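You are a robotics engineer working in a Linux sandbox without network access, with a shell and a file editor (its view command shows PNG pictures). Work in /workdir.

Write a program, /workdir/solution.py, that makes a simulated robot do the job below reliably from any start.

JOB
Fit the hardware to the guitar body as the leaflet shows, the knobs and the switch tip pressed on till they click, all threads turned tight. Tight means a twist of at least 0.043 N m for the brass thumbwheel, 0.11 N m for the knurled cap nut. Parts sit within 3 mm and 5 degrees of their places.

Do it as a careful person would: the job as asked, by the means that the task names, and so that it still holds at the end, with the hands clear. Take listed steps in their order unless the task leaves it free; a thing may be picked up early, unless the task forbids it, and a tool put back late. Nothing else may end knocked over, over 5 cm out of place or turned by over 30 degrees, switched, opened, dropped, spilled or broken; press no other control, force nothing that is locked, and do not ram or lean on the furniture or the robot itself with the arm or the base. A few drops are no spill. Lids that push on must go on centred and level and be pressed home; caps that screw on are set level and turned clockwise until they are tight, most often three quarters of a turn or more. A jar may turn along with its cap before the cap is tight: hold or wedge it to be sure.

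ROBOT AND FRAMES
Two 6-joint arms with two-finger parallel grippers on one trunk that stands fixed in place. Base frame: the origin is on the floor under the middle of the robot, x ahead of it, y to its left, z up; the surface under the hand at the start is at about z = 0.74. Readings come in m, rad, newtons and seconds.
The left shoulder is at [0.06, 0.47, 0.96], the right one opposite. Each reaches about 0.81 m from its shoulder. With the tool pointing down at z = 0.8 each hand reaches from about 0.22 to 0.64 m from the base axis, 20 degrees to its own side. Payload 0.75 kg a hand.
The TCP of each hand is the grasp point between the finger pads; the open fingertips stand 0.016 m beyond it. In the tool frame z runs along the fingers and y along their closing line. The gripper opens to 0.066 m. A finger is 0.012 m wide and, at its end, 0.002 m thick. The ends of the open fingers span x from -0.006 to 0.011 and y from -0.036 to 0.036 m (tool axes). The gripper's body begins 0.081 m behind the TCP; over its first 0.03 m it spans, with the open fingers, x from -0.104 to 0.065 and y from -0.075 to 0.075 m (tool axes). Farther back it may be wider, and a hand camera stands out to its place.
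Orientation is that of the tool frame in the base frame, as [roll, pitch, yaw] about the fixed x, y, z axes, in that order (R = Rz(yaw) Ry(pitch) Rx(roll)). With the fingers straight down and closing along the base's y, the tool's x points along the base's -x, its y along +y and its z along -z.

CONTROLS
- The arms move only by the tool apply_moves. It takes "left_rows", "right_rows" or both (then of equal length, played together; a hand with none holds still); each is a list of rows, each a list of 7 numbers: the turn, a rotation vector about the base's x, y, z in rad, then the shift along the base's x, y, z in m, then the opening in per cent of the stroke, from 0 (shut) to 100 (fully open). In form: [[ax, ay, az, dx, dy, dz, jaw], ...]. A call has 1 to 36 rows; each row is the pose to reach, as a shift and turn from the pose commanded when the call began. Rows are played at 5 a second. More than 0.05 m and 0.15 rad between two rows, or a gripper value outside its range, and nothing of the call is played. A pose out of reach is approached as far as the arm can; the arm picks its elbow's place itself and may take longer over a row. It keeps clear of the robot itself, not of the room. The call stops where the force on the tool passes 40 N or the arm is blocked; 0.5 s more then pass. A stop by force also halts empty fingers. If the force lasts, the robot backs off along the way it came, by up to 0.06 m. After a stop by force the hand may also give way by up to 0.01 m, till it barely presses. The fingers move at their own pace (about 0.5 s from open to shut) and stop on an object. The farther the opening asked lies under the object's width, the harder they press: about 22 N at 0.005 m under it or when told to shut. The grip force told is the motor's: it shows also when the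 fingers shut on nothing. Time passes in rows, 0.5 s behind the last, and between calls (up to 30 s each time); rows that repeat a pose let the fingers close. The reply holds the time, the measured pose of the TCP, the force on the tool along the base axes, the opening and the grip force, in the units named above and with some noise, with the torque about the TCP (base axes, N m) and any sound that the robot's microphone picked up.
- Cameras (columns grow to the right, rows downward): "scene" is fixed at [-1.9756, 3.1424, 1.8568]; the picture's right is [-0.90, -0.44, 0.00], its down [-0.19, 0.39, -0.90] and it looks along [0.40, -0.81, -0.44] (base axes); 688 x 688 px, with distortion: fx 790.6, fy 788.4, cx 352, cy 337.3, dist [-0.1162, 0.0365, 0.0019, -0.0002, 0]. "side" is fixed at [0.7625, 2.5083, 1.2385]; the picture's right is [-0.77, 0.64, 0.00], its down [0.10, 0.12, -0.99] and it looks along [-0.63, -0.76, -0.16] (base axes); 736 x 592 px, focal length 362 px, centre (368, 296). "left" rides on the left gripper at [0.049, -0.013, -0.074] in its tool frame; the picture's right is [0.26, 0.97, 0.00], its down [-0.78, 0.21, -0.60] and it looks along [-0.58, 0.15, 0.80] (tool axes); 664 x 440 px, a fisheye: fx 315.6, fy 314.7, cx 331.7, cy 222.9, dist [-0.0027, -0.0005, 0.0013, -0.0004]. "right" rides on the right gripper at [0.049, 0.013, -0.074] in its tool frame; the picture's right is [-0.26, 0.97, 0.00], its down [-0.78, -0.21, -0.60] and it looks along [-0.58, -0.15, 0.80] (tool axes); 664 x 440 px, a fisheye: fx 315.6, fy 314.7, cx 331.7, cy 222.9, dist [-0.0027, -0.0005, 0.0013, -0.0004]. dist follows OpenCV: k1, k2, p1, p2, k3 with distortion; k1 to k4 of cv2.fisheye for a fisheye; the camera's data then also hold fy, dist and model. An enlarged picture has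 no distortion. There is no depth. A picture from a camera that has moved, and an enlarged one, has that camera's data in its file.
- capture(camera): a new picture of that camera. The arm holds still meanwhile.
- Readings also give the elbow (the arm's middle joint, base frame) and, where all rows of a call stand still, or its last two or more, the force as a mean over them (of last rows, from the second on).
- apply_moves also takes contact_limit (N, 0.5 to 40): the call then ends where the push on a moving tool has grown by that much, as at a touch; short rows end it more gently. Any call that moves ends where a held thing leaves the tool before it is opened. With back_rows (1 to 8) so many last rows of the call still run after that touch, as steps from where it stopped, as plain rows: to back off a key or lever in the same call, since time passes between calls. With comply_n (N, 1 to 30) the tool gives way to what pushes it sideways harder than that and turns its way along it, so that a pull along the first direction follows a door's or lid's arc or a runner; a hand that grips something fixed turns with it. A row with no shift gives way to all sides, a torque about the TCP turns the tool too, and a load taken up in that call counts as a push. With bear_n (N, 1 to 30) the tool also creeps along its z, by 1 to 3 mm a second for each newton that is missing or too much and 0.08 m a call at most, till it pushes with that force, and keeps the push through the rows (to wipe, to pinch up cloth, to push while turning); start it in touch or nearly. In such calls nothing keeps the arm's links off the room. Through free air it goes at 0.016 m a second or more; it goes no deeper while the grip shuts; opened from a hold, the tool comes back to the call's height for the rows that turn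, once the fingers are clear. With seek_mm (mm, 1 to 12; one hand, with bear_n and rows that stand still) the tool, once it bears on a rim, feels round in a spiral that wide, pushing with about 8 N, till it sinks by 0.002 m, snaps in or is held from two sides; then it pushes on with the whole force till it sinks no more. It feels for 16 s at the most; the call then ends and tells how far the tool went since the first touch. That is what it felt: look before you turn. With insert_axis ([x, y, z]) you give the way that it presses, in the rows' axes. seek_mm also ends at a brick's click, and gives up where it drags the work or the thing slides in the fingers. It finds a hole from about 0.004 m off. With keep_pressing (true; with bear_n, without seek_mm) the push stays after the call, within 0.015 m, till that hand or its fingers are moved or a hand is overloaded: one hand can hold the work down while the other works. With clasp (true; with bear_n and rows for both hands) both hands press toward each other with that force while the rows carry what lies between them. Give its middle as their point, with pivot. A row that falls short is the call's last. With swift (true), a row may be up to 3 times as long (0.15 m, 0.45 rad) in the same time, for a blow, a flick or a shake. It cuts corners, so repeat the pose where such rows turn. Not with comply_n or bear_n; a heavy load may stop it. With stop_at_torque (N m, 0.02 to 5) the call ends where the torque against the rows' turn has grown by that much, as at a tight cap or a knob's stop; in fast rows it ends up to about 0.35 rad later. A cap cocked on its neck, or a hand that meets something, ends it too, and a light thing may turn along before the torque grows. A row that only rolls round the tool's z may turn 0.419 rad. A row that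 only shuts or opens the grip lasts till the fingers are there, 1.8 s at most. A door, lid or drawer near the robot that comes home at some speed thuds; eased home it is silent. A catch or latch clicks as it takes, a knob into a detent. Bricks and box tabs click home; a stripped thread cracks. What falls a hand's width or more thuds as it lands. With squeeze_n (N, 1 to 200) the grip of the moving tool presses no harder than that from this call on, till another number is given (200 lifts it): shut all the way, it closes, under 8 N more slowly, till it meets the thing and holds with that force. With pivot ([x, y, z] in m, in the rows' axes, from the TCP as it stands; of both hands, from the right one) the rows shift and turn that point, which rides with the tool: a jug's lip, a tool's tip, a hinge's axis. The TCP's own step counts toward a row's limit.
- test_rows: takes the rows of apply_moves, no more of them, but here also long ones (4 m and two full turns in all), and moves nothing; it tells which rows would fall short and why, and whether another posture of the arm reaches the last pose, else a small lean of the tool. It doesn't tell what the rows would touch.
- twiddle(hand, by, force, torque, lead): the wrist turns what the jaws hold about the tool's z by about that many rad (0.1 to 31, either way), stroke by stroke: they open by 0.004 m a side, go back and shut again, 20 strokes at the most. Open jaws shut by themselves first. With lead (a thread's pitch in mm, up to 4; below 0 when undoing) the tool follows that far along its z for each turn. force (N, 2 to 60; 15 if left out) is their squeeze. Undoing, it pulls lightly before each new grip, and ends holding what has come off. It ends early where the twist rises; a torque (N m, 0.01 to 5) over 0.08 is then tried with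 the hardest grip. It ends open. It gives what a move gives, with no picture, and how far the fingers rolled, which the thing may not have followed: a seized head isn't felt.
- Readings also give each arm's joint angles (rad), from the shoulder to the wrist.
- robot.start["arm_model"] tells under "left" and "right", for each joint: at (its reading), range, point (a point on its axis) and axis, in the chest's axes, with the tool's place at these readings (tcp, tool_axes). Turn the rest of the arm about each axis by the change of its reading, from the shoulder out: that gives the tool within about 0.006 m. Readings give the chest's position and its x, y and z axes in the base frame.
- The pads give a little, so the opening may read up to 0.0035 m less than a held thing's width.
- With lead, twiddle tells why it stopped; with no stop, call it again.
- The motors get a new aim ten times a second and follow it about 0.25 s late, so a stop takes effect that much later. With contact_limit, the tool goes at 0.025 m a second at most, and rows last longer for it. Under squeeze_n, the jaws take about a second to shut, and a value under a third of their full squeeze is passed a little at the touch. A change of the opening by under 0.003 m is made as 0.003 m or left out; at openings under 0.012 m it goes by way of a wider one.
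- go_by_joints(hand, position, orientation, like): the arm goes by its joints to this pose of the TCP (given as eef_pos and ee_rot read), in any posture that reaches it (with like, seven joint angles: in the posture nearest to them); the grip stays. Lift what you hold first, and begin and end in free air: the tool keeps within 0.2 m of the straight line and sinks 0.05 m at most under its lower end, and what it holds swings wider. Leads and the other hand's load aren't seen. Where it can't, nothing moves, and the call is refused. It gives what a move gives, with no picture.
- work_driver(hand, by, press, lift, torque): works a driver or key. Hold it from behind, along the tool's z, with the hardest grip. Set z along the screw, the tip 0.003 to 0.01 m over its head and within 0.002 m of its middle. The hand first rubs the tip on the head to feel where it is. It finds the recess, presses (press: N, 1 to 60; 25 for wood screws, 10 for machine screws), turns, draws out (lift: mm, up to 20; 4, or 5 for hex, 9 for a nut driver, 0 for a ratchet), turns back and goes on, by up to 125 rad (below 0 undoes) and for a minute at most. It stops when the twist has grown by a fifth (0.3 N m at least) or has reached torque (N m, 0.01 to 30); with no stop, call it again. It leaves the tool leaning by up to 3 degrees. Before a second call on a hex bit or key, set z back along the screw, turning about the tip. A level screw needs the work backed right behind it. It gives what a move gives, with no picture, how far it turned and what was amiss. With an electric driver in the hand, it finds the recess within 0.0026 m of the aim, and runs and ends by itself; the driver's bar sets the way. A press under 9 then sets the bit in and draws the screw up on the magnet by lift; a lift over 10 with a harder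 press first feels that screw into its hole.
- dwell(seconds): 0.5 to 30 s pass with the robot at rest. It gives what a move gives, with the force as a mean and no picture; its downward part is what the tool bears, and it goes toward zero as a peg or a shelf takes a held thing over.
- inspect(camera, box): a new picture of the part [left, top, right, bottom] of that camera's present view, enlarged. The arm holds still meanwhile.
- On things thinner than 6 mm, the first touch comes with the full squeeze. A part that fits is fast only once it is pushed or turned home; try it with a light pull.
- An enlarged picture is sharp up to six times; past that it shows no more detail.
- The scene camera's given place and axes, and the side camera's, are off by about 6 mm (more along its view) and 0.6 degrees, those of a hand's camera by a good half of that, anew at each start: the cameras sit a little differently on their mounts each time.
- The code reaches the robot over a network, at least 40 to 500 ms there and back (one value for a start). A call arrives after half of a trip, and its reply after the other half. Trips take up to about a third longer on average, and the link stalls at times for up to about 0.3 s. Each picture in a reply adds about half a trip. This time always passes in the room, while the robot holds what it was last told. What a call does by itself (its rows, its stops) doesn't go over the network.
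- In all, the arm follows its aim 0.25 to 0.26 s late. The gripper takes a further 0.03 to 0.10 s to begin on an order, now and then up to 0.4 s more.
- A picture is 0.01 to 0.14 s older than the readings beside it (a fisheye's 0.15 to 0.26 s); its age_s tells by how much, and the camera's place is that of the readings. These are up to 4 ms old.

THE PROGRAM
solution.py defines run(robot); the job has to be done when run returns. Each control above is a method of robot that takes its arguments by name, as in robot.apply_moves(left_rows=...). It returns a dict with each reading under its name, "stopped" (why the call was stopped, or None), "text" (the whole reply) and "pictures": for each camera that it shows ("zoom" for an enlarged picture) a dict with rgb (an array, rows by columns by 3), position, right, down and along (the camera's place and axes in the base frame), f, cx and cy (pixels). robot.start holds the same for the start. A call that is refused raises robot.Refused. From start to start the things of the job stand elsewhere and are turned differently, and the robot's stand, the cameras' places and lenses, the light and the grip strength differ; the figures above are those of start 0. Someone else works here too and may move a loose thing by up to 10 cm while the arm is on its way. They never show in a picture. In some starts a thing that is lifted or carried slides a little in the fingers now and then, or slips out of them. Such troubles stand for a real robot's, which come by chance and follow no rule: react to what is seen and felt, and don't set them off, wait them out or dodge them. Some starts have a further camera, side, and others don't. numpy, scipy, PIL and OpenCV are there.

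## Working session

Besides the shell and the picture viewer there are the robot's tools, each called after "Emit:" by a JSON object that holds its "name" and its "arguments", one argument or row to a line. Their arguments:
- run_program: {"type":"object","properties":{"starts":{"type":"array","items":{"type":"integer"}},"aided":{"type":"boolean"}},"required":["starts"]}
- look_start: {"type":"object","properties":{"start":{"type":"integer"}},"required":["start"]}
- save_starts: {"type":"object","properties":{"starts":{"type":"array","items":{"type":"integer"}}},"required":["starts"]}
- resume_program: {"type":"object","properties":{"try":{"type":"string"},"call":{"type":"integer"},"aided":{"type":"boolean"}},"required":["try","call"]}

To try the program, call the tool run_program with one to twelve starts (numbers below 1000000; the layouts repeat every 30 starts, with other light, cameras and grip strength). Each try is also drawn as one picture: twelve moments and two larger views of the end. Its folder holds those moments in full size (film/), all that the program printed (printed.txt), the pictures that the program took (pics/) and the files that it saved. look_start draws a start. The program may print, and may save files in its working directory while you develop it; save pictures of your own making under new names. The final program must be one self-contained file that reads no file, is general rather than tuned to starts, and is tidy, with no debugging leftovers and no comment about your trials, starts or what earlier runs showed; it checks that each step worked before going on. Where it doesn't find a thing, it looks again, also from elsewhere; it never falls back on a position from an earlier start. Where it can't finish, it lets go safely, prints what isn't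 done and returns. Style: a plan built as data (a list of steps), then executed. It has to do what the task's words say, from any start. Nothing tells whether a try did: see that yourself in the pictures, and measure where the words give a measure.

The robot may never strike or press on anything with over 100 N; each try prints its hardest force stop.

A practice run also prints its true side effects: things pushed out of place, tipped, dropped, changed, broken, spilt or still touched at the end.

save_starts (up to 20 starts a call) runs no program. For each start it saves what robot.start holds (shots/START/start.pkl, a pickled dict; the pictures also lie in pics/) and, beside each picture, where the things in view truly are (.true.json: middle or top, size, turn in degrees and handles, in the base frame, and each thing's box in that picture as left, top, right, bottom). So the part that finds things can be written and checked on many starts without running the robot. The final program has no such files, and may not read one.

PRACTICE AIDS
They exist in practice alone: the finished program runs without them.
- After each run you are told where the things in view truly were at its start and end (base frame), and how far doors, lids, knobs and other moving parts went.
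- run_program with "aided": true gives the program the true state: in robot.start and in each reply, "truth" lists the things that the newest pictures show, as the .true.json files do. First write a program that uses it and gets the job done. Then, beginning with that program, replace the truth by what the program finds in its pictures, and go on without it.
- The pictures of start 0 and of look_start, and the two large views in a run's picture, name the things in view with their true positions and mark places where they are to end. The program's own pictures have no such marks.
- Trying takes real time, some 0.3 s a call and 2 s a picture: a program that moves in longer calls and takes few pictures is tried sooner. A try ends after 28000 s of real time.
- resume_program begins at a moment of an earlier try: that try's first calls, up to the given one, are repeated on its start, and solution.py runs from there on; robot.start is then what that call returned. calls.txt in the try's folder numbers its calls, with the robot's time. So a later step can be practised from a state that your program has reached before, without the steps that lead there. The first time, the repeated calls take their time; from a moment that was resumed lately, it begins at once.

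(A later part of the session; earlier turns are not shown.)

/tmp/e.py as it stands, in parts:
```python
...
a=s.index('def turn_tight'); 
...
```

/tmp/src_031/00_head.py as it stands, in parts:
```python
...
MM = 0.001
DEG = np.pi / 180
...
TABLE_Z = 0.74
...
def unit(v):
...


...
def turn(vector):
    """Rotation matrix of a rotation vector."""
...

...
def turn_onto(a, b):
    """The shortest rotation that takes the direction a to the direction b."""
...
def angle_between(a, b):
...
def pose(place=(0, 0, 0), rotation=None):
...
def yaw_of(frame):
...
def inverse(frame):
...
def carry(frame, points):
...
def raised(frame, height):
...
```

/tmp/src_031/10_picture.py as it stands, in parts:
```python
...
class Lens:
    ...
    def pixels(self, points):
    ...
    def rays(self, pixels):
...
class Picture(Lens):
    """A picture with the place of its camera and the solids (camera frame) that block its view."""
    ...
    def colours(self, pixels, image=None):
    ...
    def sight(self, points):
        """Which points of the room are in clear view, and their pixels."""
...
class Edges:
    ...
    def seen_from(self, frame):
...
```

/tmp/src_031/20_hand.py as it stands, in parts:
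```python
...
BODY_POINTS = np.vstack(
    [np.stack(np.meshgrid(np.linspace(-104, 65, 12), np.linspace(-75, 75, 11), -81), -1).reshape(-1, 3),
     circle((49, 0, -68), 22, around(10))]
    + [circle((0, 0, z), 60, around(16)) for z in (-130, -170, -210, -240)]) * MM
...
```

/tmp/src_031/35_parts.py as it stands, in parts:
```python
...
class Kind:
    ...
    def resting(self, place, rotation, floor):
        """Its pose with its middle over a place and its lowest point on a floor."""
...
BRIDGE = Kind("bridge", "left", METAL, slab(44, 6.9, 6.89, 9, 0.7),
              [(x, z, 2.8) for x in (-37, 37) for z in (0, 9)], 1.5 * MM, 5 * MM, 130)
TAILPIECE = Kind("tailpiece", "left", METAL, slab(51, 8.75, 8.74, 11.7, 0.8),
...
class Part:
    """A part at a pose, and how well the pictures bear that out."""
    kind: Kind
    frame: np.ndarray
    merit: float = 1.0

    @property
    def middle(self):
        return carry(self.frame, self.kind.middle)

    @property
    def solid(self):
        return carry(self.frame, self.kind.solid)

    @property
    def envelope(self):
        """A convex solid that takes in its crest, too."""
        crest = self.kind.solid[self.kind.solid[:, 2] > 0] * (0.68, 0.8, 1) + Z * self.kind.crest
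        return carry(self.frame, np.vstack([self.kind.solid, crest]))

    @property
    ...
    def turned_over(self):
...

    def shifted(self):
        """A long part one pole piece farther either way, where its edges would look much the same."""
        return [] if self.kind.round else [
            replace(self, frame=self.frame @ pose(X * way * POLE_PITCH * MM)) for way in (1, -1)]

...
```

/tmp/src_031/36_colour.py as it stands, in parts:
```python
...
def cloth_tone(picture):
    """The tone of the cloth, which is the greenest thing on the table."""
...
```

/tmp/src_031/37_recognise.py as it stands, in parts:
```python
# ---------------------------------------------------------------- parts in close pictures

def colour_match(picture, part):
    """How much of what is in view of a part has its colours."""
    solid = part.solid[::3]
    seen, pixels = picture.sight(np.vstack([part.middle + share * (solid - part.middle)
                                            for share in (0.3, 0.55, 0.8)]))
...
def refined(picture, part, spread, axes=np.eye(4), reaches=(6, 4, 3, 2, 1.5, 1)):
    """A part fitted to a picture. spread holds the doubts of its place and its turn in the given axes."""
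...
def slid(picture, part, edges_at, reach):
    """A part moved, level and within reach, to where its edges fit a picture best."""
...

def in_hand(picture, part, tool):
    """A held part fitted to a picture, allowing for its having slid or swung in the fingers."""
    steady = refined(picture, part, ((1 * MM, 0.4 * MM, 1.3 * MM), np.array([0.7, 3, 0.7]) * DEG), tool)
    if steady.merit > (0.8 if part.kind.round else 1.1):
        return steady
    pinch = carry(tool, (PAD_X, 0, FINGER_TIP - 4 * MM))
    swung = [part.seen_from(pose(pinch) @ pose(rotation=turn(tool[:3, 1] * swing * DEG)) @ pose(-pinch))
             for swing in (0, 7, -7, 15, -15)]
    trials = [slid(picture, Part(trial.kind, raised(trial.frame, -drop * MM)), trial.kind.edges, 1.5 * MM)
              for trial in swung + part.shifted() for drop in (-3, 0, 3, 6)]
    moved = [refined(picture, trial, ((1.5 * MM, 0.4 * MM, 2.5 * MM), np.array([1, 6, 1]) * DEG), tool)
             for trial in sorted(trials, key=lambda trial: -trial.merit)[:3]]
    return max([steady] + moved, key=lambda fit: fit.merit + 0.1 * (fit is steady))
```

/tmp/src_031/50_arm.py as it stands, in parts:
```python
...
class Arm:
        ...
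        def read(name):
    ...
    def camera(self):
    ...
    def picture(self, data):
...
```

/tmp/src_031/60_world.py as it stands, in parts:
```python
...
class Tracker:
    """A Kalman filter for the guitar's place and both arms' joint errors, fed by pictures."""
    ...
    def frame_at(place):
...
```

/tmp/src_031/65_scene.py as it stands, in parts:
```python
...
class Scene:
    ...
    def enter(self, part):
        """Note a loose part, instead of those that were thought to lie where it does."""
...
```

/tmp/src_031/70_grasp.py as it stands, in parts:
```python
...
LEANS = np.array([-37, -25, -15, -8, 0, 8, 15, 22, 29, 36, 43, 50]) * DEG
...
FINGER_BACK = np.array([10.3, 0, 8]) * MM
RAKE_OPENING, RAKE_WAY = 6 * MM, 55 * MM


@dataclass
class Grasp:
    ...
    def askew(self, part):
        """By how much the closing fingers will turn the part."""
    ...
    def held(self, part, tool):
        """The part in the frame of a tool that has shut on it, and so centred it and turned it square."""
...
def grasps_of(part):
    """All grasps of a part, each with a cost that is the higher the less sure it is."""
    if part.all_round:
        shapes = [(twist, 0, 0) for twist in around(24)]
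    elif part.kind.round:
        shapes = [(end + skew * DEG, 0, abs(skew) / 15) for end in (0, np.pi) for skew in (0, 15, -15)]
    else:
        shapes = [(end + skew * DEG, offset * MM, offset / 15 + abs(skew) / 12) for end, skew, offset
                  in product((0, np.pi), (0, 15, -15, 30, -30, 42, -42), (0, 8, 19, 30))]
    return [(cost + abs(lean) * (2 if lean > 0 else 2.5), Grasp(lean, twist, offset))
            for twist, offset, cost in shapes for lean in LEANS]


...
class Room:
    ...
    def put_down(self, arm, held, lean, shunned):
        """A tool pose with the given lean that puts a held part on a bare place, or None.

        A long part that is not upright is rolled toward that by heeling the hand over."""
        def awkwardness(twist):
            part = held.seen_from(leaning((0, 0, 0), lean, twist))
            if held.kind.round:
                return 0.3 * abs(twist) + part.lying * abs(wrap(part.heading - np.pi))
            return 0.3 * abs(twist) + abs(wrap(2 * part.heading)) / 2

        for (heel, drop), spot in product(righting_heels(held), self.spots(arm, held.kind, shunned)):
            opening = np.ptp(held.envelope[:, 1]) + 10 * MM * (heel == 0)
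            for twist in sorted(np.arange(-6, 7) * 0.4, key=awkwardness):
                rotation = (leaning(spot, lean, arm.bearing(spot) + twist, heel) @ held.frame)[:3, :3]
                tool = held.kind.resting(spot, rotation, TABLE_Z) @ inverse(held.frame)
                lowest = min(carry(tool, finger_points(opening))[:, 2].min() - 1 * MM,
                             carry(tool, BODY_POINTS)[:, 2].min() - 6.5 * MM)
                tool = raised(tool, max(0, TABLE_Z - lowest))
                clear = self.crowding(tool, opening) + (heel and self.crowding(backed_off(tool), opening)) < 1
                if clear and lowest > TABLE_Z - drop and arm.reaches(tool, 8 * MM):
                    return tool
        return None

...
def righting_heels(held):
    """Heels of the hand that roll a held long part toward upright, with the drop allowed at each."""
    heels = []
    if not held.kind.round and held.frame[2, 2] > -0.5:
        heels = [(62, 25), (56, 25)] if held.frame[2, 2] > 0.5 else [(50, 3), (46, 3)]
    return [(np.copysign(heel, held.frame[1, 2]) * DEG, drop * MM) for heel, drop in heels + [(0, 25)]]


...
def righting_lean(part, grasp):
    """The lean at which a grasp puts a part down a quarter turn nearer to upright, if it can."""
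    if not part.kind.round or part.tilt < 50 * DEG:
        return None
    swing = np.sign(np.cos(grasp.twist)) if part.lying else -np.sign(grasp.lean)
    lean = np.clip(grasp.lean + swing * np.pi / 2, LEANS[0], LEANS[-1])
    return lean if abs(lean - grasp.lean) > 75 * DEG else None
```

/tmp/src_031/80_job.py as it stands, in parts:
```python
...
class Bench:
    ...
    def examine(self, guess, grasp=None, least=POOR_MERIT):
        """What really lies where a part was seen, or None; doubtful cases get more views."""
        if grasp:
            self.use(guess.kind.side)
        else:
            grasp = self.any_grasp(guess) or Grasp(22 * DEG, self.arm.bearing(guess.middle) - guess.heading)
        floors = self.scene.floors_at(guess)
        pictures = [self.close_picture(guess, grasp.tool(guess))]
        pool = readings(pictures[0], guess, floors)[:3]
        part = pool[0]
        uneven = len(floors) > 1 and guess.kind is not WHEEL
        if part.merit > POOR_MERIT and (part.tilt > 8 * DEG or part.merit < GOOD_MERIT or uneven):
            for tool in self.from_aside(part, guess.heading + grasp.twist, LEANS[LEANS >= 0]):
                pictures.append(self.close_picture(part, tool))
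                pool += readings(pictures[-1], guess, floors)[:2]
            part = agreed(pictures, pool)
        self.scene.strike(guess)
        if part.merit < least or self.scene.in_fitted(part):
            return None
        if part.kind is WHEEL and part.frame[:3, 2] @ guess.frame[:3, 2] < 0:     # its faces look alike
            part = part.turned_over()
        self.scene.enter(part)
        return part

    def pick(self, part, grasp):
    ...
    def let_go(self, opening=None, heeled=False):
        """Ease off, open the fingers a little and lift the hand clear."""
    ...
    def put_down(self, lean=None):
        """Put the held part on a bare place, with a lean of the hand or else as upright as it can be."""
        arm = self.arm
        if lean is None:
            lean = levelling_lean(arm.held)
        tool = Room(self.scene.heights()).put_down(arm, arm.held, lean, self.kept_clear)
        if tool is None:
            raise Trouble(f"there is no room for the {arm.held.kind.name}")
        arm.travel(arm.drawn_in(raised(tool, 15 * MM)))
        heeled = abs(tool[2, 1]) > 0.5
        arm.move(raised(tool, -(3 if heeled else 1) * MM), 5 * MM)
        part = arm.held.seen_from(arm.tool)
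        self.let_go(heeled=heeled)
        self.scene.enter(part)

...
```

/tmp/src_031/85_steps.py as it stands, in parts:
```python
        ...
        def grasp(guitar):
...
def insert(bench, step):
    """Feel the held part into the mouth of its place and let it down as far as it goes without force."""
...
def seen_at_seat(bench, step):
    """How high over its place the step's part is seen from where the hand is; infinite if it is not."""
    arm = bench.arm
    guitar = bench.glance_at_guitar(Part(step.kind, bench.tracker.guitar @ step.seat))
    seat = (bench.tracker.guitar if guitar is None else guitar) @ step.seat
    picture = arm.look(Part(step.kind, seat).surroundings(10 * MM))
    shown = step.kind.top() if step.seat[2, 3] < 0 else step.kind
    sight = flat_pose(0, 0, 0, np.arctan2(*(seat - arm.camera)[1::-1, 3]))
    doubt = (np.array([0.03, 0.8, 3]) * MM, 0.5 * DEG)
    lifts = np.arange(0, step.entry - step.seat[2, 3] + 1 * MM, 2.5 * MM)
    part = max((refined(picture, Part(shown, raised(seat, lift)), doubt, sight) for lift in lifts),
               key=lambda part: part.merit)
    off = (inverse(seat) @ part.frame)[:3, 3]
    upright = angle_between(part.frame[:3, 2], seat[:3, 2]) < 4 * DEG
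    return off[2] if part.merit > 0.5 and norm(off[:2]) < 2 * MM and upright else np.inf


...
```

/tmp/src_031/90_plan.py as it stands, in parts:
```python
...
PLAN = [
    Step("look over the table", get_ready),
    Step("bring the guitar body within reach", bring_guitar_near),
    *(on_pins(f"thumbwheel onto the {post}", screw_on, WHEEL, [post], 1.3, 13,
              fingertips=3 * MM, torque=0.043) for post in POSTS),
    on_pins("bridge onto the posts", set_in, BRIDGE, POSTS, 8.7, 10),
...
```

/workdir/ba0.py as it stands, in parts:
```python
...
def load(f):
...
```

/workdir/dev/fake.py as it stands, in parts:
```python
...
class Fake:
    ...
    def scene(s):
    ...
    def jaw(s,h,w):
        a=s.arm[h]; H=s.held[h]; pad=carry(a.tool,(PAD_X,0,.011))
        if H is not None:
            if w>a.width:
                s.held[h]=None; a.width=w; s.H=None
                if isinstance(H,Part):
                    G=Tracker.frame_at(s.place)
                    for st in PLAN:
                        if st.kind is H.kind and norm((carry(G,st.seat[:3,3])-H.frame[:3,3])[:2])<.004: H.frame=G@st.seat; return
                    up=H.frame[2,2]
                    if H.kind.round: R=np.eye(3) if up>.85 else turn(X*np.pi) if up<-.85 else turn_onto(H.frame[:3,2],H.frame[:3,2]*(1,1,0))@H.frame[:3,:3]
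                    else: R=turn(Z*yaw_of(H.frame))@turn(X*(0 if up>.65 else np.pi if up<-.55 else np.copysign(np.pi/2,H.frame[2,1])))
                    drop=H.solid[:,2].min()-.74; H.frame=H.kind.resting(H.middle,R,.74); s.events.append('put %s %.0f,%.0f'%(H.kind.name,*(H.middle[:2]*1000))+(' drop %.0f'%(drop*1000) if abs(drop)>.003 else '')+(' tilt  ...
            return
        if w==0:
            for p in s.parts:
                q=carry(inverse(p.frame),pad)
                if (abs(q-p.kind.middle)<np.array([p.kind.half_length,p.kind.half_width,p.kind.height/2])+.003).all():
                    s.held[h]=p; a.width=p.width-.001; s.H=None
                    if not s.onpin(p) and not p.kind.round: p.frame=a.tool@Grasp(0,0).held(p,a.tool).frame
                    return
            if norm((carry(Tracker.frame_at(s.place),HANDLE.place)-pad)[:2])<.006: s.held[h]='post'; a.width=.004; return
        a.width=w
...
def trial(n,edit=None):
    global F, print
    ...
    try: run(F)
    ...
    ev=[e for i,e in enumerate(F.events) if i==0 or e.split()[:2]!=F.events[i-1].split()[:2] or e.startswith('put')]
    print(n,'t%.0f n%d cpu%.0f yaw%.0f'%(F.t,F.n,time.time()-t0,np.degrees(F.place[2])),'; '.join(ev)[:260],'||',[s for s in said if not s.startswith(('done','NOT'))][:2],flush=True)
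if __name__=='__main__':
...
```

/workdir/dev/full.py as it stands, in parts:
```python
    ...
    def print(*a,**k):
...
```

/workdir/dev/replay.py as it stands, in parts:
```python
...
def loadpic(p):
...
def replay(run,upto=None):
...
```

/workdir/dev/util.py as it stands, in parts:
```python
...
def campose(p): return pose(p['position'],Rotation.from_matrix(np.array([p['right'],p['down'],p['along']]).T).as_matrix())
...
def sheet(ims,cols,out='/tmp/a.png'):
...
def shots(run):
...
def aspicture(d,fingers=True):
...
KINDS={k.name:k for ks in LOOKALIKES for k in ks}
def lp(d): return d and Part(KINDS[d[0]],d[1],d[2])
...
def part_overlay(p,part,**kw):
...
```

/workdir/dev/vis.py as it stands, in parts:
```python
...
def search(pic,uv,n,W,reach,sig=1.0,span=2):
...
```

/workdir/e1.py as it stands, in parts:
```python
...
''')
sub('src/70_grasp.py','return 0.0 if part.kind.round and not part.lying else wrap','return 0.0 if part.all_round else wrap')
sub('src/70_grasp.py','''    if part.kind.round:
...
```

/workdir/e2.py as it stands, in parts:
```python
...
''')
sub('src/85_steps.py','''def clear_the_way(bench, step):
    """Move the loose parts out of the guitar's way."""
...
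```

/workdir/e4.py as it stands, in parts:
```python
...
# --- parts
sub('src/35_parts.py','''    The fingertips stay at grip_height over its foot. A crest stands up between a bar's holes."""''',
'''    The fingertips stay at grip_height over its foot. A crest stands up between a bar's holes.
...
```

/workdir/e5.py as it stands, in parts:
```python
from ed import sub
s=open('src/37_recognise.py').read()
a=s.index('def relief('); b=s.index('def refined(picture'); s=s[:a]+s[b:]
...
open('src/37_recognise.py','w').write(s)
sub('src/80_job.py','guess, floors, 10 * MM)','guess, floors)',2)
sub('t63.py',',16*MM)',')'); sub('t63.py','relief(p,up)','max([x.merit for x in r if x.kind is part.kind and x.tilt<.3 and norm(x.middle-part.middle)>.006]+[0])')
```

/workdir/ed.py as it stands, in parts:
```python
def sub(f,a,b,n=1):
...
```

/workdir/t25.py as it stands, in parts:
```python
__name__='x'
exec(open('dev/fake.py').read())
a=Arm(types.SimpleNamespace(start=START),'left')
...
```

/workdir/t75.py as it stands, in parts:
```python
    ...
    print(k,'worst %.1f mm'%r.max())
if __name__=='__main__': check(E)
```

```bash
cd /workdir; cat > t80.py <<'E'
exec(open('/workdir/dev/util.py').read())
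import re
part_i=int(sys.argv[1])
runs=sorted(os.path.basename(os.path.dirname(f)) for f in glob.glob('/workdir/runs/02*/out.txt'))[part_i::2]
out=[]
for run in runs:
    try: S=shots(run)
    except Exception as e: continue
    by={}
    for s in S: by[s['call']]=s
    step=None
    for line in open(f'runs/{run}/out.txt'):
        m=re.search(r'STEP (\d+)',line)
        if m: step=int(m.group(1))
        m=re.search(r'#(\d+)\s+examine (bridge|tailpiece) \[(.*?)\] tilt (\d+) head (-?\d+) m([\d.]+)(?:.*ttilt (\d+))?',line)
        item=None
        if m and int(m.group(1)) in by:
            s=by[int(m.group(1))]; k=KINDS[m.group(2)]; mid=np.array(m.group(3).split(),float)*MM
            tt=int(m.group(7) or -1)
            if 40<int(m.group(4))<140: continue
            R=turn(Z*int(m.group(5))*DEG); item=('table',s,Part(k,pose(mid-k.middle,R)),tt)
        m=re.search(r'#(\d+)\s+seen_at_seat (-?[\d.]+)(?:.*tilt (\d+))?',line)
        if m and step in(4,5) and int(m.group(1)) in by:
            s=by[int(m.group(1))]; st=PLAN[step]
            item=('seat',s,Part(st.kind,Tracker.frame_at(s['place'])@st.seat),int(m.group(3) or -1))
        if item:
            what,s,part,tt=item
            try: p=aspicture(s)
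            except Exception: continue
            p.cloth=s.get('cloth')
            if p.cloth is None: continue
            part=refined(p,slid(p,part,part.kind.edges,3*MM),(2*MM,2*DEG))
            out.append(dict(run=run,call=s['call'],what=what,kind=part.kind.name,frame=part.frame,merit=part.merit,tt=tt,s={k:s[k] for k in('data','camera','mount','width','cloth')}))
    for s in S:
        if s['tag']=='look_in_hand' and s.get('held') and s['held'][0] in('bridge','tailpiece') and s.get('cloth') is not None and s['call']%2==0:
            try: p=aspicture(s)
            except Exception: continue
            p.cloth=s['cloth']; part=lp(s['held']).seen_from(s['tool']); part=refined(p,part,(1.5*MM,2*DEG))
            T=[t for t in s['truth'] or [] if part.kind.name in t['name']]
            out.append(dict(run=run,call=s['call'],what='hand',kind=part.kind.name,frame=part.frame,merit=part.merit,tt=T[0]['tilt'] if T else -1,s={k:s[k] for k in('data','camera','mount','width','cloth')}))
pickle.dump(out,open(f'/tmp/bars{part_i}.pkl','wb')); print(len(out))
E
(OMP_NUM_THREADS=1 timeout 280 python3 t80.py 0 & OMP_NUM_THREADS=1 timeout 280 python3 t80.py 1; wait)
```

```text
161
207
```

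```bash
cd /workdir; cat > t81.py <<'E'
exec(open('/workdir/dev/replay.py').read())
# free fits of the bridge on its back in 416
out=[]
cloth=None
p=Picture(loadpic('runs/034_start416/pics/003_left.png')); d=loadpic('runs/034_start416/pics/003_left.png'); p.camera=campose(d); cloth=cloth_tone(p)
for n in [361,365,369,374,382,387,391,396,403,415,420,424,428,431,433,439,463,468,473,495][int(sys.argv[1])::2]:
    d=loadpic(f'runs/034_start416/pics/{n}_zoom.png'); cam=campose(d); p=Picture(d,cam,[],cloth)
    z=.7487 if n not in(403,439) else .79
    if n>450: z=.797
    ray=cam[:3,:3]@p.rays(p.size/2)[0]; mid=cam[:3,3]+ray*(z-cam[2,3])/ray[2]
    best=[]
    for yaw in np.arange(0,180,6)*DEG:
        for roll in(157,-157,180):
            R=turn(Z*yaw)@turn(X*roll*DEG); t=Part(BRIDGE,pose(mid-R@BRIDGE.middle,R))
            if roll==180: best.append(slid(p,t,BRIDGE.edges,14*MM))
    best=sorted(best,key=lambda t:-t.merit)[:2]
    fits=[refined(p,replace(t,frame=t.frame@pose(BRIDGE.middle,turn(X*r*DEG))@pose(-BRIDGE.middle)),(8*MM,12*DEG),reaches=(8,6,4,4,3,2,1.5,1)) for t in best for r in(0,23,-23)]
    f=max(fits,key=lambda t:t.merit)
    print(n,'tilt %.0f pitch %.0f roll %.0f m %.2f'%(np.degrees(f.tilt),np.degrees(np.arcsin(f.frame[2,0])),np.degrees(np.arcsin(f.frame[2,1])),f.merit),f.middle*1000,flush=True)
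    dd=dict(d); del dd['rgb']; dd['file']=f'runs/034_start416/pics/{n}_zoom.png'
    out.append(dict(run='416',call=n,what='back',kind='bridge',frame=f.frame,merit=f.merit,tt=157,s=dict(data=dd,camera=cam,mount=None,width=None,cloth=cloth)))
pickle.dump(out,open(f'/tmp/bars{2+int(sys.argv[1])}.pkl','wb'))
E
(OMP_NUM_THREADS=1 timeout 280 python3 t81.py 0 & OMP_NUM_THREADS=1 timeout 280 python3 t81.py 1; wait)
cat > t82.py <<'E'
exec(open('/workdir/dev/util.py').read())
D=[d for i in range(4) for d in pickle.load(open(f'/tmp/bars{i}.pkl','rb'))]
def pic(d):
    p=aspicture(d['s'],d['s']['mount'] is not None); p.cloth=d['s']['cloth']; return p
def strip(p,part):
    k=part.kind; up=carry(inverse(part.frame),p.camera[:3,3])[2]>0
    x,y=np.meshgrid(np.linspace(-55,55,330)*MM,np.linspace(-10,10,60)*MM)
    P=carry(inverse(p.camera)@part.frame,np.c_[x.ravel(),y.ravel(),np.full(x.size,k.height*up)])
    return np.uint8(p.colours(p.pixels(P).reshape(60,330,2)))[...,::-1].copy()
if __name__=='__main__':
    import collections; print(collections.Counter((d['kind'],d['what'],d['tt']>100) for d in D))
    sel=[d for d in D if d['kind']=='tailpiece' and d['tt']>100]+[d for d in D if d['kind']=='tailpiece' and d['tt']<100][::3]+[d for d in D if d['kind']=='bridge' and d['tt']<100][::12]+[d for d in D if d['what']=='back'][::2]
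    ims=[]
    for d in sel:
        im=strip(pic(d),Part(KINDS[d['kind']],d['frame'])); cv2.putText(im,'%s %d %.1f'%(d['what'],d['tt'],d['merit']),(2,10),0,.35,(0,0,255)); ims.append(im)
    sheet(ims,5)
E
python3 t82.py
```

```text
365 tilt 173 pitch -4 roll -5 m 0.37 [666.253 314.135 745.794]
361 tilt 163 pitch -3 roll -17 m 0.44 [666.785 309.052 747.444]
374 tilt 163 pitch -3 roll -17 m 0.45 [666.624 308.813 747.762]
369 tilt 173 pitch -2 roll -6 m 0.39 [659.989 311.771 753.747]
387 tilt 161 pitch -3 roll -19 m 0.64 [671.265 311.349 749.603]
382 tilt 163 pitch -3 roll -17 m 0.42 [666.491 308.867 748.025]
396 tilt 163 pitch -3 roll -17 m 0.42 [667.853 308.398 748.419]
391 tilt 163 pitch -2 roll -17 m 1.09 [667.058 306.201 750.375]
415 tilt 150 pitch 3 roll -30 m 0.15 [403.498 411.307 755.426]
403 tilt 173 pitch -3 roll -7 m 0.26 [661.853 310.045 787.422]
424 tilt 162 pitch 3 roll 18 m 1.27 [412.926 397.216 748.889]
420 tilt 169 pitch 1 roll 11 m 1.05 [417.82  400.247 748.03 ]
431 tilt 167 pitch 3 roll -13 m 0.27 [409.215 403.022 754.086]
428 tilt 156 pitch 3 roll 24 m 0.43 [413.913 401.58  749.405]
433 tilt 150 pitch 2 roll 30 m 0.34 [411.358 404.722 755.007]
439 tilt 178 pitch -2 roll -1 m 0.44 [416.202 395.458 785.791]
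463 tilt 161 pitch -0 roll 19 m 0.48 [356.389 -59.837 798.163]
468 tilt 171 pitch -9 roll -1 m 0.38 [361.108 -56.693 792.885]
473 tilt 171 pitch -0 roll -9 m 0.80 [350.627 -67.589 793.875]
495 tilt 177 pitch -2 roll -3 m 0.63 [355.815 -62.628 798.345]
Counter({('bridge', 'table', False): 106, ('bridge', 'hand', False): 80, ('tailpiece', 'table', False): 77, ('tailpiece', 'hand', False): 50, ('bridge', 'seat', False): 27, ('tailpiece', 'seat', False): 24, ('bridge', 'back', True): 20, ('tailpiece', 'table', True): 2, ('tailpiece', 'seat', True): 1, ('tailpiece', 'hand', True): 1})
```

View /tmp/a.png

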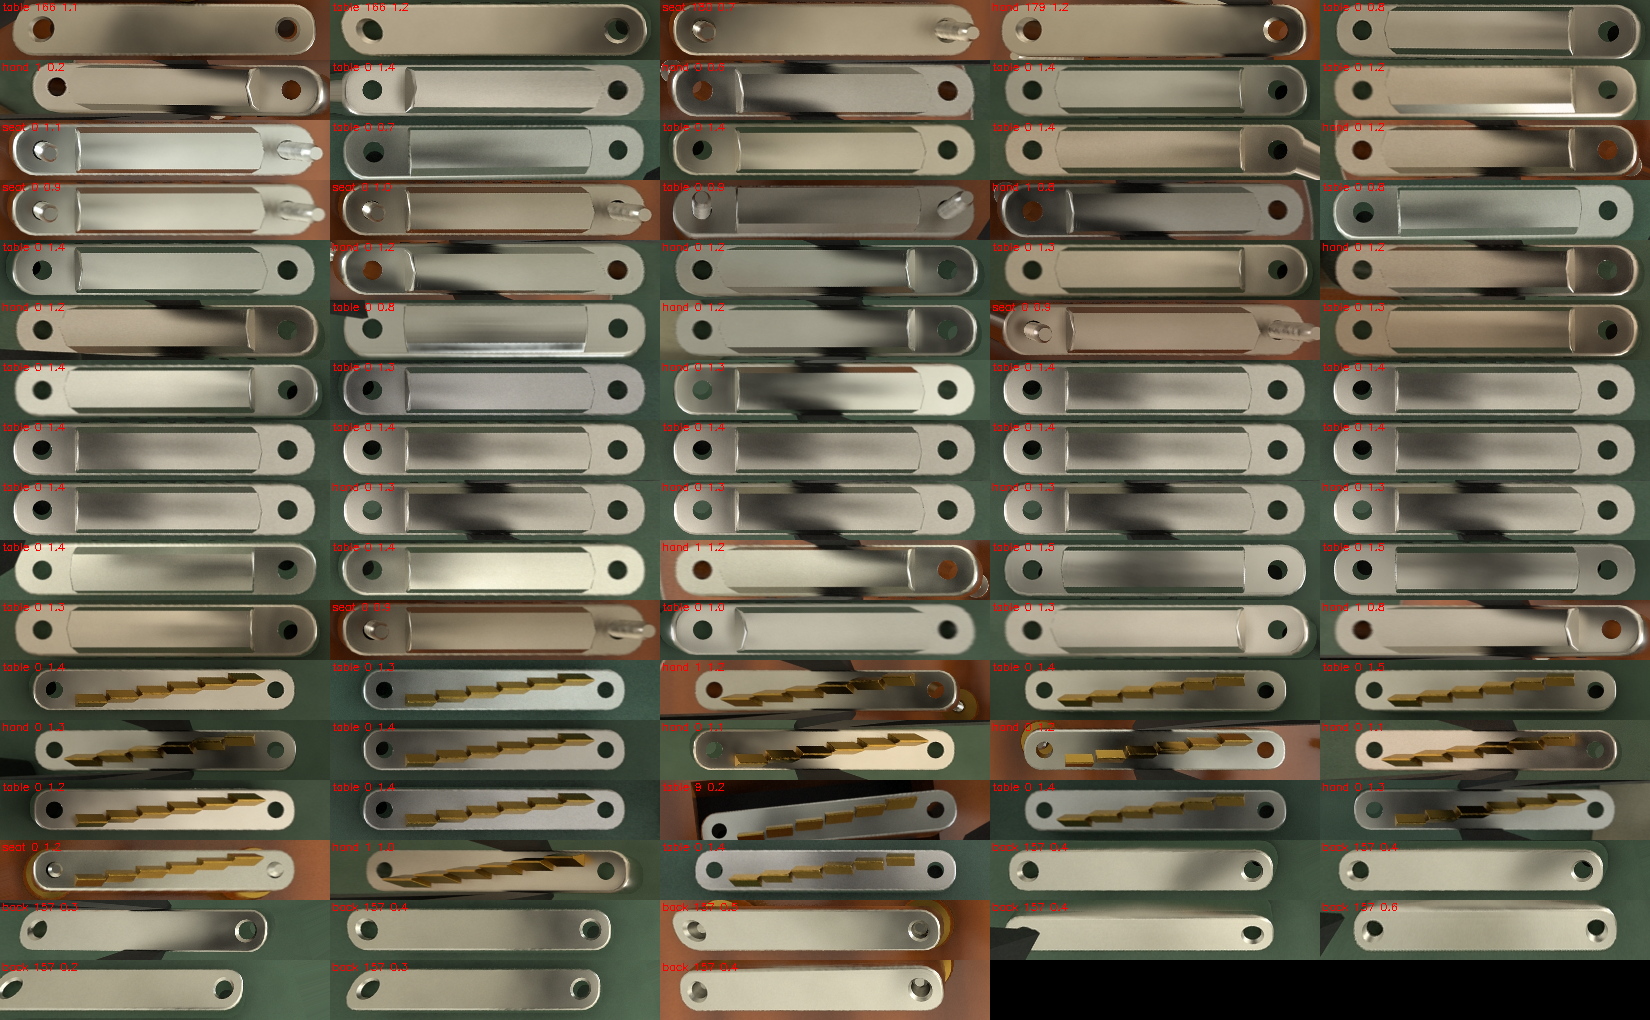

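```bash
cd /workdir; cat > t83.py <<'E'
exec(open('/workdir/t82.py').read().split("if __name__")[0])
def relief(picture, part):
    kind = part.kind
    facing = unit(carry(inverse(part.frame), picture.camera[:3, 3]) - kind.middle)[2]
    span = (kind.rings[-1][0] - 8) * MM
    x, y = np.meshgrid(np.linspace(-span, span, 90), np.linspace(-0.5, 0.5, 7) * kind.half_width)
    points = np.stack([x, y, np.full(x.shape, kind.height * (facing > 0))], -1)
    seen, pixels = picture.sight(carry(part.frame, points.reshape(-1, 3)))
    tone = np.log(picture.colours(pixels.reshape(*x.shape, 2)) + 30)
    steps = abs(tone - gaussian_filter1d(tone, 2, axis=1, mode="nearest")).max(2) * seen.reshape(x.shape)
    return facing, seen.mean(), np.median(steps.max(1))
import collections
G=collections.defaultdict(list)
for d in D:
    if d['merit']<.4 and d['tt']<100: continue
    G[d['kind'],d['tt']>100,d['what']].append((*relief(pic(d),Part(KINDS[d['kind']],d['frame'])),d['merit']))
for k,v in sorted(G.items()):
    v=np.array(v); print(k,len(v),'facing min %.2f seen min %.2f'%(abs(v[:,0]).min(),v[:,1].min()),np.sort(v[:,2])[:8] if not k[1] else np.sort(v[:,2]), np.median(v[:,2]))
ims=[]
for d in D:
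    if d['what']=='back' and d['call'] in(361,391,396,403,415,424,428,439) or d['kind']=='tailpiece' and d['tt']>100:
        p=pic(d); ims.append(cv2.resize(part_overlay(p,Part(KINDS[d['kind']],d['frame']),text='%s %.2f'%(d['call'],d['merit']),rad=22),(430,430)))
sheet(ims,4)
E
python3 t83.py
```

```text
('bridge', False, 'hand') 76 facing min 0.05 seen min 0.28 [0.029 0.041 0.053 0.055 0.077 0.285 0.289 0.299] 0.3872334957122803
('bridge', False, 'seat') 27 facing min 0.67 seen min 1.00 [0.297 0.31  0.317 0.32  0.321 0.321 0.333 0.336] 0.3762192726135254
('bridge', False, 'table') 105 facing min 0.54 seen min 1.00 [0.269 0.29  0.298 0.299 0.303 0.304 0.307 0.316] 0.40721940994262695
('bridge', True, 'back') 20 facing min 0.53 seen min 1.00 [0.017 0.017 0.019 0.019 0.021 0.024 0.024 0.024 0.024 0.025 0.026 0.031 0.107 0.179 0.192 0.476 0.506 0.516 0.54  0.543] 0.025357484817504883
('tailpiece', False, 'hand') 48 facing min 0.12 seen min 0.39 [0.029 0.125 0.214 0.216 0.228 0.23  0.25  0.263] 0.37838029861450195
('tailpiece', False, 'seat') 24 facing min 0.71 seen min 1.00 [0.124 0.13  0.147 0.149 0.154 0.176 0.177 0.182] 0.2097017765045166
('tailpiece', False, 'table') 77 facing min 0.62 seen min 1.00 [0.07  0.08  0.083 0.092 0.094 0.095 0.101 0.102] 0.24264144897460938
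('tailpiece', True, 'hand') 1 facing min 0.76 seen min 0.99 [0.014] 0.014323711395263672
('tailpiece', True, 'seat') 1 facing min 0.86 seen min 1.00 [0.016] 0.015589237213134766
('tailpiece', True, 'table') 2 facing min 0.85 seen min 1.00 [0.015 0.018] 0.016890525817871094
```

View /tmp/a.png

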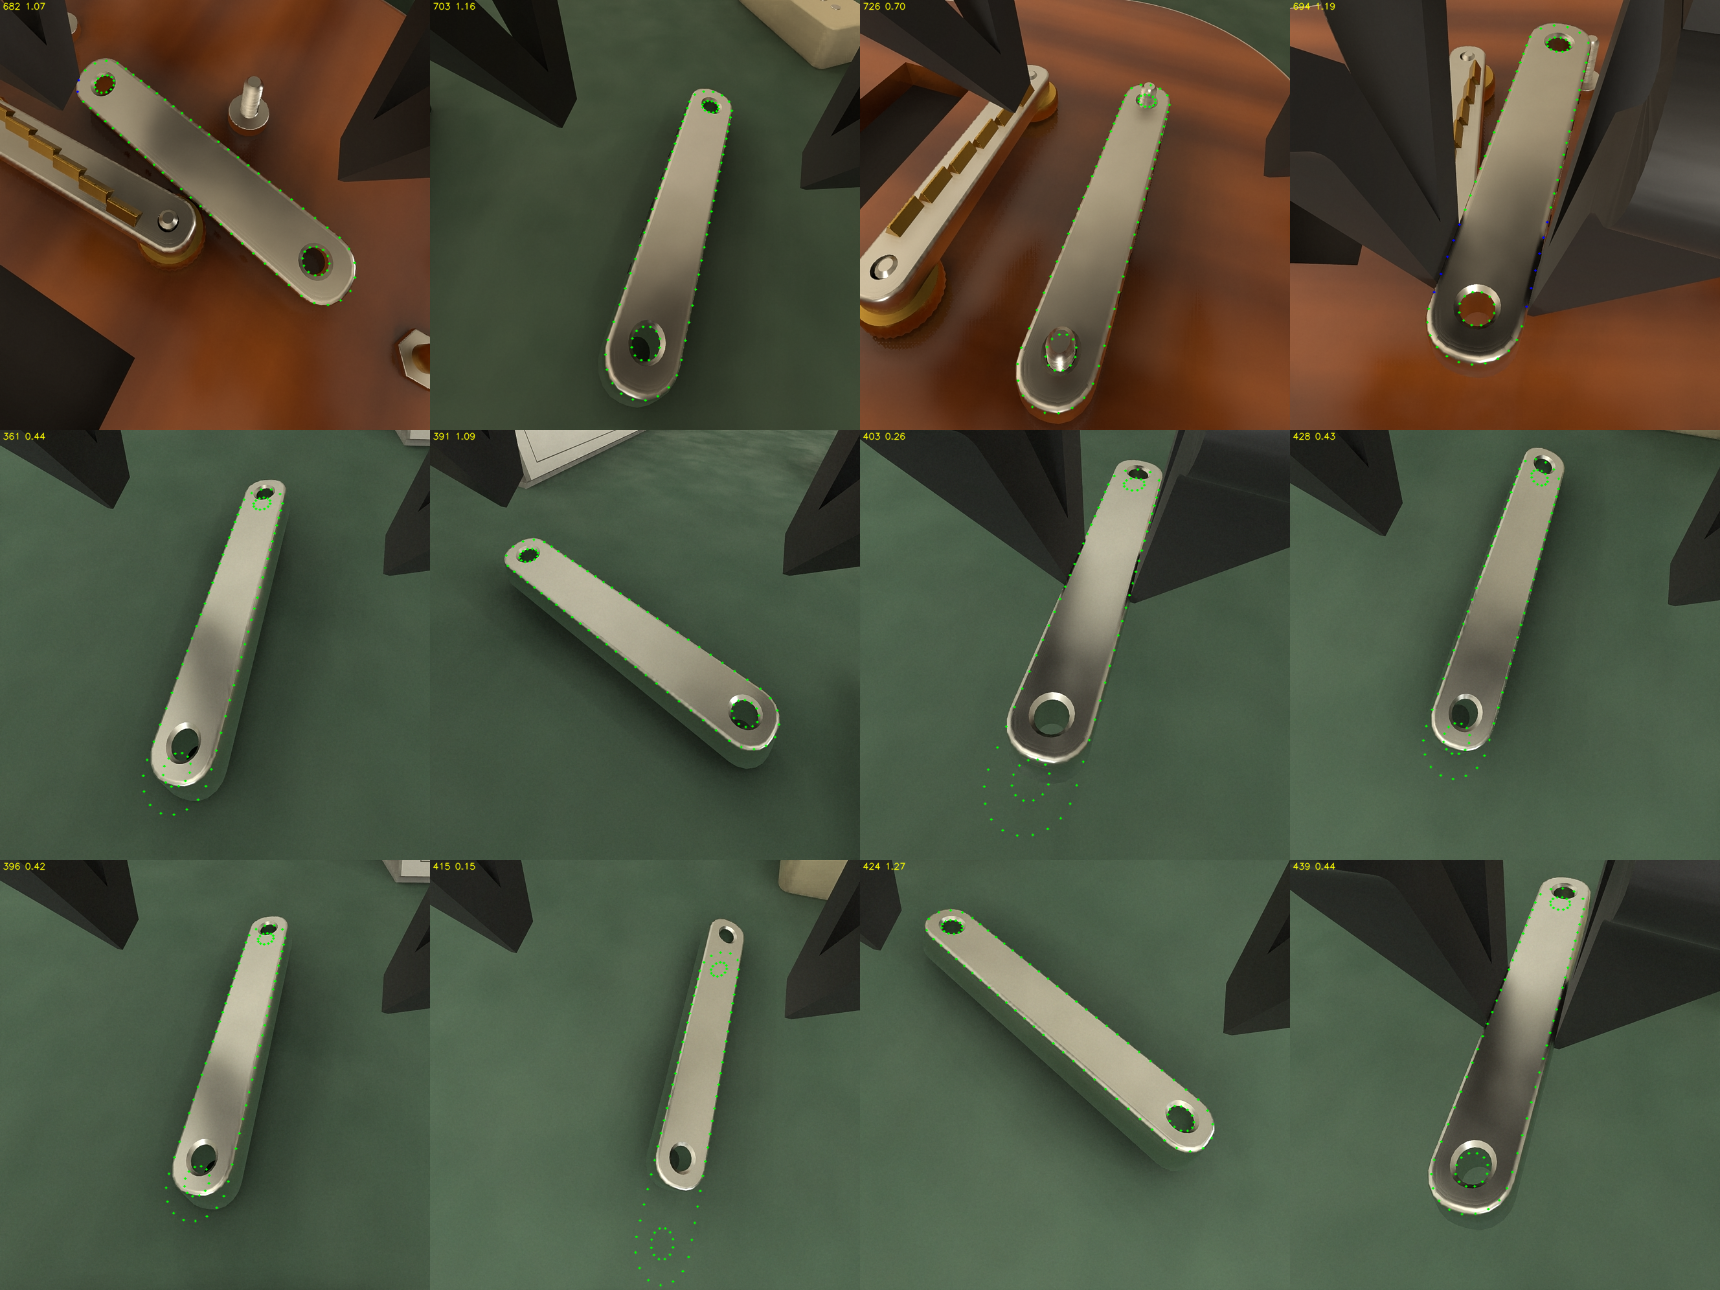

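```bash
cd /workdir; cat ed.py; sed -n 1,119p src/00_head.py | grep -nA4 -E "^def (turn_onto|yaw_of|unit|pose|raised|carry)"; cat > t84.py <<'E'
exec(open('/workdir/t82.py').read().split("if __name__")[0])
import collections
def relief(picture, part, sig, mode, inset):
    kind = part.kind
    facing = unit(carry(inverse(part.frame), picture.camera[:3, 3]) - kind.middle)[2]
    span = (kind.rings[-1][0] - inset) * MM
    x, y = np.meshgrid(np.linspace(-span, span, 90), np.linspace(-0.5, 0.5, 7) * kind.half_width)
    points = np.stack([x, y, np.full(x.shape, kind.height * (facing > 0))], -1)
    seen, pixels = picture.sight(carry(part.frame, points.reshape(-1, 3)))
    tone = np.log(picture.colours(pixels.reshape(*x.shape, 2)) + 30)
    hp=tone - gaussian_filter1d(tone, sig, axis=1, mode="nearest")
    if mode==0: return np.median(abs(hp).max((1,2)))
    if mode==1: return abs(hp.mean(2)).mean(0).max()
    if mode==2: return np.median(abs(hp.mean(2)).max(1))
    if mode==3: return abs(hp.mean((0,2))).max()
rng=np.random.default_rng(0)
sel=[d for d in D if d['what']!='hand' and (d['merit']>.4 and d['tt']<100 or d['merit']>.6 and d['call'] not in(387,495,473) and d['tt']>100)]
P=[pic(d) for d in sel]
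for name in('plain','rough'):
    if name=='rough':
        for p in P: p.image=np.float32(np.clip(cv2.GaussianBlur(p.image,(0,0),1.5)+rng.normal(0,3,p.image.shape),0,255))
    for sig in(2,3):
        for mode in range(4):
            G=collections.defaultdict(list)
            for d,p in zip(sel,P): G[d['kind'],d['tt']>100].append(relief(p,Part(KINDS[d['kind']],d['frame']),sig,mode,8))
            print(name,sig,mode,' '.join('%s %s'%(k[0][0]+'ub'[k[1]],np.sort(v)[-2:] if k[1] else np.sort(v)[:3]) for k,v in sorted(G.items())))
E
python3 t84.py
```

```text
def sub(f,a,b,n=1):
    f='/workdir/'+f; s=open(f).read(); assert s.count(a)==n,(f,a,s.count(a)); open(f,'w').write(s.replace(a,b))
32:def unit(v):
33-    v = np.asarray(v, float)
34-    return v / np.maximum(np.linalg.norm(v, axis=-1, keepdims=True), 1e-12)
35-
36-
--
59:def turn_onto(a, b):
60-    """The shortest rotation that takes the direction a to the direction b."""
61-    axis = np.cross(unit(a), unit(b))
62-    return turn(unit(axis) * np.arctan2(norm(axis), unit(a) @ unit(b)))
63-
--
73:def pose(place=(0, 0, 0), rotation=None):
74-    out = np.eye(4)
75-    out[:3, 3] = place
76-    if rotation is not None:
77-        out[:3, :3] = rotation[:3, :3]
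--
85:def yaw_of(frame):
86-    return float(np.arctan2(frame[1, 0], frame[0, 0]))
87-
88-
89-def inverse(frame):
--
93:def carry(frame, points):
94-    return np.asarray(points, float) @ frame[:3, :3].T + frame[:3, 3]
95-
96-
97-def nudged(frame, step):
--
107:def raised(frame, height):
108-    return pose(frame[:3, 3] + Z * height, frame)
109-
110-
111-def circle(centre, radius, angles):
plain 2 0 bu [0.269 0.29  0.297] bb [0.019 0.025] tu [0.07  0.08  0.083] tb [0.016 0.018]
plain 2 1 bu [0.077 0.09  0.091] bb [0.009 0.012] tu [0.065 0.066 0.076] tb [0.012 0.015]
plain 2 2 bu [0.166 0.189 0.193] bb [0.014 0.02 ] tu [0.062 0.067 0.079] tb [0.013 0.016]
plain 2 3 bu [0.058 0.065 0.065] bb [0.009 0.01 ] tu [0.015 0.039 0.044] tb [0.012 0.015]
plain 3 0 bu [0.322 0.326 0.329] bb [0.021 0.028] tu [0.079 0.091 0.096] tb [0.023 0.027]
plain 3 1 bu [0.086 0.103 0.105] bb [0.013 0.016] tu [0.071 0.074 0.082] tb [0.018 0.024]
plain 3 2 bu [0.184 0.221 0.232] bb [0.016 0.025] tu [0.069 0.084 0.084] tb [0.021 0.025]
plain 3 3 bu [0.062 0.063 0.074] bb [0.013 0.016] tu [0.02  0.046 0.051] tb [0.018 0.024]
rough 2 0 bu [0.183 0.189 0.194] bb [0.035 0.048] tu [0.06  0.066 0.07 ] tb [0.041 0.042]
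rough 2 1 bu [0.051 0.059 0.061] bb [0.01  0.012] tu [0.038 0.058 0.06 ] tb [0.014 0.015]
rough 2 2 bu [0.119 0.124 0.125] bb [0.016 0.025] tu [0.052 0.059 0.061] tb [0.022 0.023]
rough 2 3 bu [0.033 0.037 0.041] bb [0.009 0.011] tu [0.02  0.03  0.043] tb [0.014 0.014]
rough 3 0 bu [0.218 0.22  0.232] bb [0.04  0.054] tu [0.068 0.08  0.085] tb [0.046 0.046]
rough 3 1 bu [0.065 0.073 0.073] bb [0.013 0.015] tu [0.046 0.065 0.068] tb [0.019 0.023]
rough 3 2 bu [0.14  0.14  0.141] bb [0.019 0.027] tu [0.059 0.067 0.072] tb [0.03  0.031]
rough 3 3 bu [0.034 0.042 0.045] bb [0.013 0.015] tu [0.023 0.038 0.051] tb [0.019 0.023]
```

```bash
cd /workdir; cat > /tmp/edit1.py <<'E'
import sys; sys.path.insert(0,'/workdir')
from ed import sub
sub('src/35_parts.py','1.5 * MM, 5 * MM, 130)','1.5 * MM, 5 * MM, 163)')
sub('src/35_parts.py','''    @property
    def all_round(self):''','''    @property
    def on_its_back(self):
        """Whether it is a long part with its foot up."""
        return not self.kind.round and self.frame[2, 2] < -0.75

    @property
    def all_round(self):''')
sub('src/35_parts.py','''    def shifted(self):''','''    def toppled(self):
        """As it lies once it is let go on the table: a long part that stands on one end falls flat."""
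        if self.kind.round or abs(self.frame[2, 0]) < 0.7:
            return self
        end, up = min(self.solid, key=lambda point: point[2]), self.frame[:3, 0] * self.frame[2, 0]
        flat = self.seen_from(pose(end, turn_onto(up, up * (1, 1, 0))) @ pose(-end))
        return replace(self, frame=self.kind.resting(flat.middle, flat.frame[:3, :3], TABLE_Z))

    def shifted(self):''')
sub('src/37_recognise.py','''def in_hand(picture, part, tool):''','''def face_vote(picture, part):
    """1 if a bar shows the face that its pose turns to the camera, -1 if the other one, 0 if unclear.

    Its foot is smooth from hole to hole, while its top has the steps of the crest."""
    kind = part.kind
    facing = unit(carry(inverse(part.frame), picture.camera[:3, 3]) - kind.middle)[2]
    if not kind.crest or abs(facing) < 0.5:
        return 0
    span = (kind.rings[-1][0] - 8) * MM
    x, y = np.meshgrid(np.linspace(-span, span, 90), np.linspace(-0.5, 0.5, 7) * kind.half_width)
    points = np.c_[x.ravel(), y.ravel(), np.full(x.size, kind.height * (facing > 0))]
    seen, pixels = picture.sight(carry(part.frame, points))
    if not seen.all():
        return 0
    brightness = np.log(picture.colours(pixels.reshape(*x.shape, 2)) + 30).mean(2)
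    steps = abs(brightness - gaussian_filter1d(brightness, 2, mode="nearest")).mean(0)
    return 1 if (steps.max() > SMOOTH) == (facing > 0) else -1


def in_hand(picture, part, tool):''')
sub('src/37_recognise.py','''# ---------------------------------------------------------------- parts in close pictures

def colour''','''# ---------------------------------------------------------------- parts in close pictures

SMOOTH = 0.025     # the greatest step in the logarithm of brightness on a plain metal face


def colour''')
sub('src/80_job.py','''            part = part.turned_over()
        self.scene.enter(part)''','''            part = part.turned_over()
        if sum(face_vote(picture, part) for picture in pictures) < 0:
            part = part.turned_over()
        self.scene.enter(part)''')
sub('src/80_job.py','''        self.let_go(heeled=heeled)
        self.scene.enter(part)''','''        self.let_go(heeled=heeled)
        self.scene.enter(part.toppled())''')
sub('src/85_steps.py','''    upright = angle_between(part.frame[:3, 2], seat[:3, 2]) < 4 * DEG
''','''    upright = angle_between(part.frame[:3, 2], seat[:3, 2]) < 4 * DEG and face_vote(picture, part) >= 0
''')
sub('src/70_grasp.py','''RAKE_OPENING, RAKE_WAY = 6 * MM, 55 * MM
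''','''RAKE_OPENING, RAKE_WAY = 6 * MM, 55 * MM
END_OVER_LEAN = 80 * DEG
''')
sub('src/70_grasp.py','''        shapes = [(end + skew * DEG, offset * MM, offset / 15 + abs(skew) / 12) for end, skew, offset
                  in product((0, np.pi), (0, 15, -15, 30, -30, 42, -42), (0, 8, 19, 30))]''',
'''        offsets = (0, 8, 19, 30) + (-28,) * part.on_its_back
        shapes = [(end + skew * DEG, offset * MM, abs(offset) / 15 + abs(skew) / 12) for end, skew, offset
                  in product((0, np.pi), (0, 15, -15, 30, -30, 42, -42), offsets)]''')
sub('src/35_parts.py','return not self.kind.round and self.frame[2, 2] < -0.75','return bool(not self.kind.round and self.frame[2, 2] < -0.75)')
sub('src/70_grasp.py','''        A long part that is not upright is rolled''','''        A long part that lay on its side is rolled''')
sub('src/70_grasp.py','''is rolled toward that by heeling''','''is rolled toward upright by heeling''')
sub('src/70_grasp.py','''    """Heels of the hand that roll a held long part toward upright, with the drop allowed at each."""
    heels = []
    if not held.kind.round and held.frame[2, 2] > -0.5:
        heels = [(62, 25), (56, 25)] if held.frame[2, 2] > 0.5 else [(50, 3), (46, 3)]
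''','''    """Heels of the hand that roll a held long part off its side, with the drop allowed at each."""
    heels = [(50, 3), (46, 3)] if not held.kind.round and abs(held.frame[1, 2]) > 0.7 else []
''')
sub('src/70_grasp.py','''    """The lean at which a grasp puts a part down a quarter turn nearer to upright, if it can."""
''','''    """The lean at which a grasp puts a part down nearer to upright, if it can.

    A round part goes a quarter turn. A long one on its back is swung up on its end and well past that."""
    if part.on_its_back:
        fits = grasp.offset < 0 and grasp.lean == LEANS[0] and abs(grasp.askew(part)) < DEG
        return END_OVER_LEAN if fits else None
''')
sub('dev/fake.py','''                    else: R=turn(Z*yaw_of(H.frame))''','''                    elif abs(H.frame[2,0])>.7: R=H.toppled().frame[:3,:3]; s.events.append('over %.0f q%s body %.0f'%(np.degrees(H.tilt),np.round(a.joints,1),carry(a.tool,BODY_POINTS)[:,2].min()*1000-740)); d0=H.solid[:,2].min(); H.frame=raised(H.toppled().frame,d0-.74)
                    else: R=turn(Z*yaw_of(H.frame))''')
E
python3 /tmp/edit1.py; cat > t85.py <<'E'
__name__='x'
exec(open('/workdir/dev/fake.py').read())
face_vote=lambda p,q:0
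ALL=list(PLAN)
PLAN=[ALL[i] for i in(0,1,4,5)]
def upset(parts,rng):
    for p in parts:
        if p.kind.crest: p.frame=p.kind.resting(p.middle,p.frame[:3,:3]@turn(X*DEG*rng.choice([1,-1])*p.kind.upset),.74)
for n in sys.argv[1:]: trial(int(n),upset)
E
sed -i "s/'; '.join(ev)\[:260\]/'; '.join(ev)[:420]/" dev/fake.py
(OMP_NUM_THREADS=1 timeout 280 python3 t85.py 0 2 4 26 & OMP_NUM_THREADS=1 timeout 280 python3 t85.py 1 3 5 7; wait)
```

```text
1 t270 n159 cpu16 yaw-32 put cap nut 430,-400; over 63 q[ 0.8  0.8  2.  -1.3  1.5  2.8] body 12; put bridge 409,369; over 63 q[ 0.8  0.8  2.  -1.3  1.5  2.8] body 19; put tailpiece 399,361 || []
0 t351 n207 cpu29 yaw-40 put knob 374,-392; put bridge 422,408 drop 4 tilt 180; over 63 q[ 0.8  0.8  2.  -1.3  1.5  2.8] body 12; put bridge 408,384; put tailpiece 414,408 tilt 180; over 63 q[ 0.8  0.8  2.1 -1.3  1.5  2.8] body 19; put tailpiece 397,380 || []
3 t270 n160 cpu16 yaw-32 over 63 q[ 0.6  0.8  2.1 -1.2  1.5  2.9] body 12; put bridge 400,448; put tailpiece 384,442 tilt 180; over 63 q[ 0.6  0.7  2.2 -1.2  1.5  2.9] body 19; put tailpiece 353,468 || []
```

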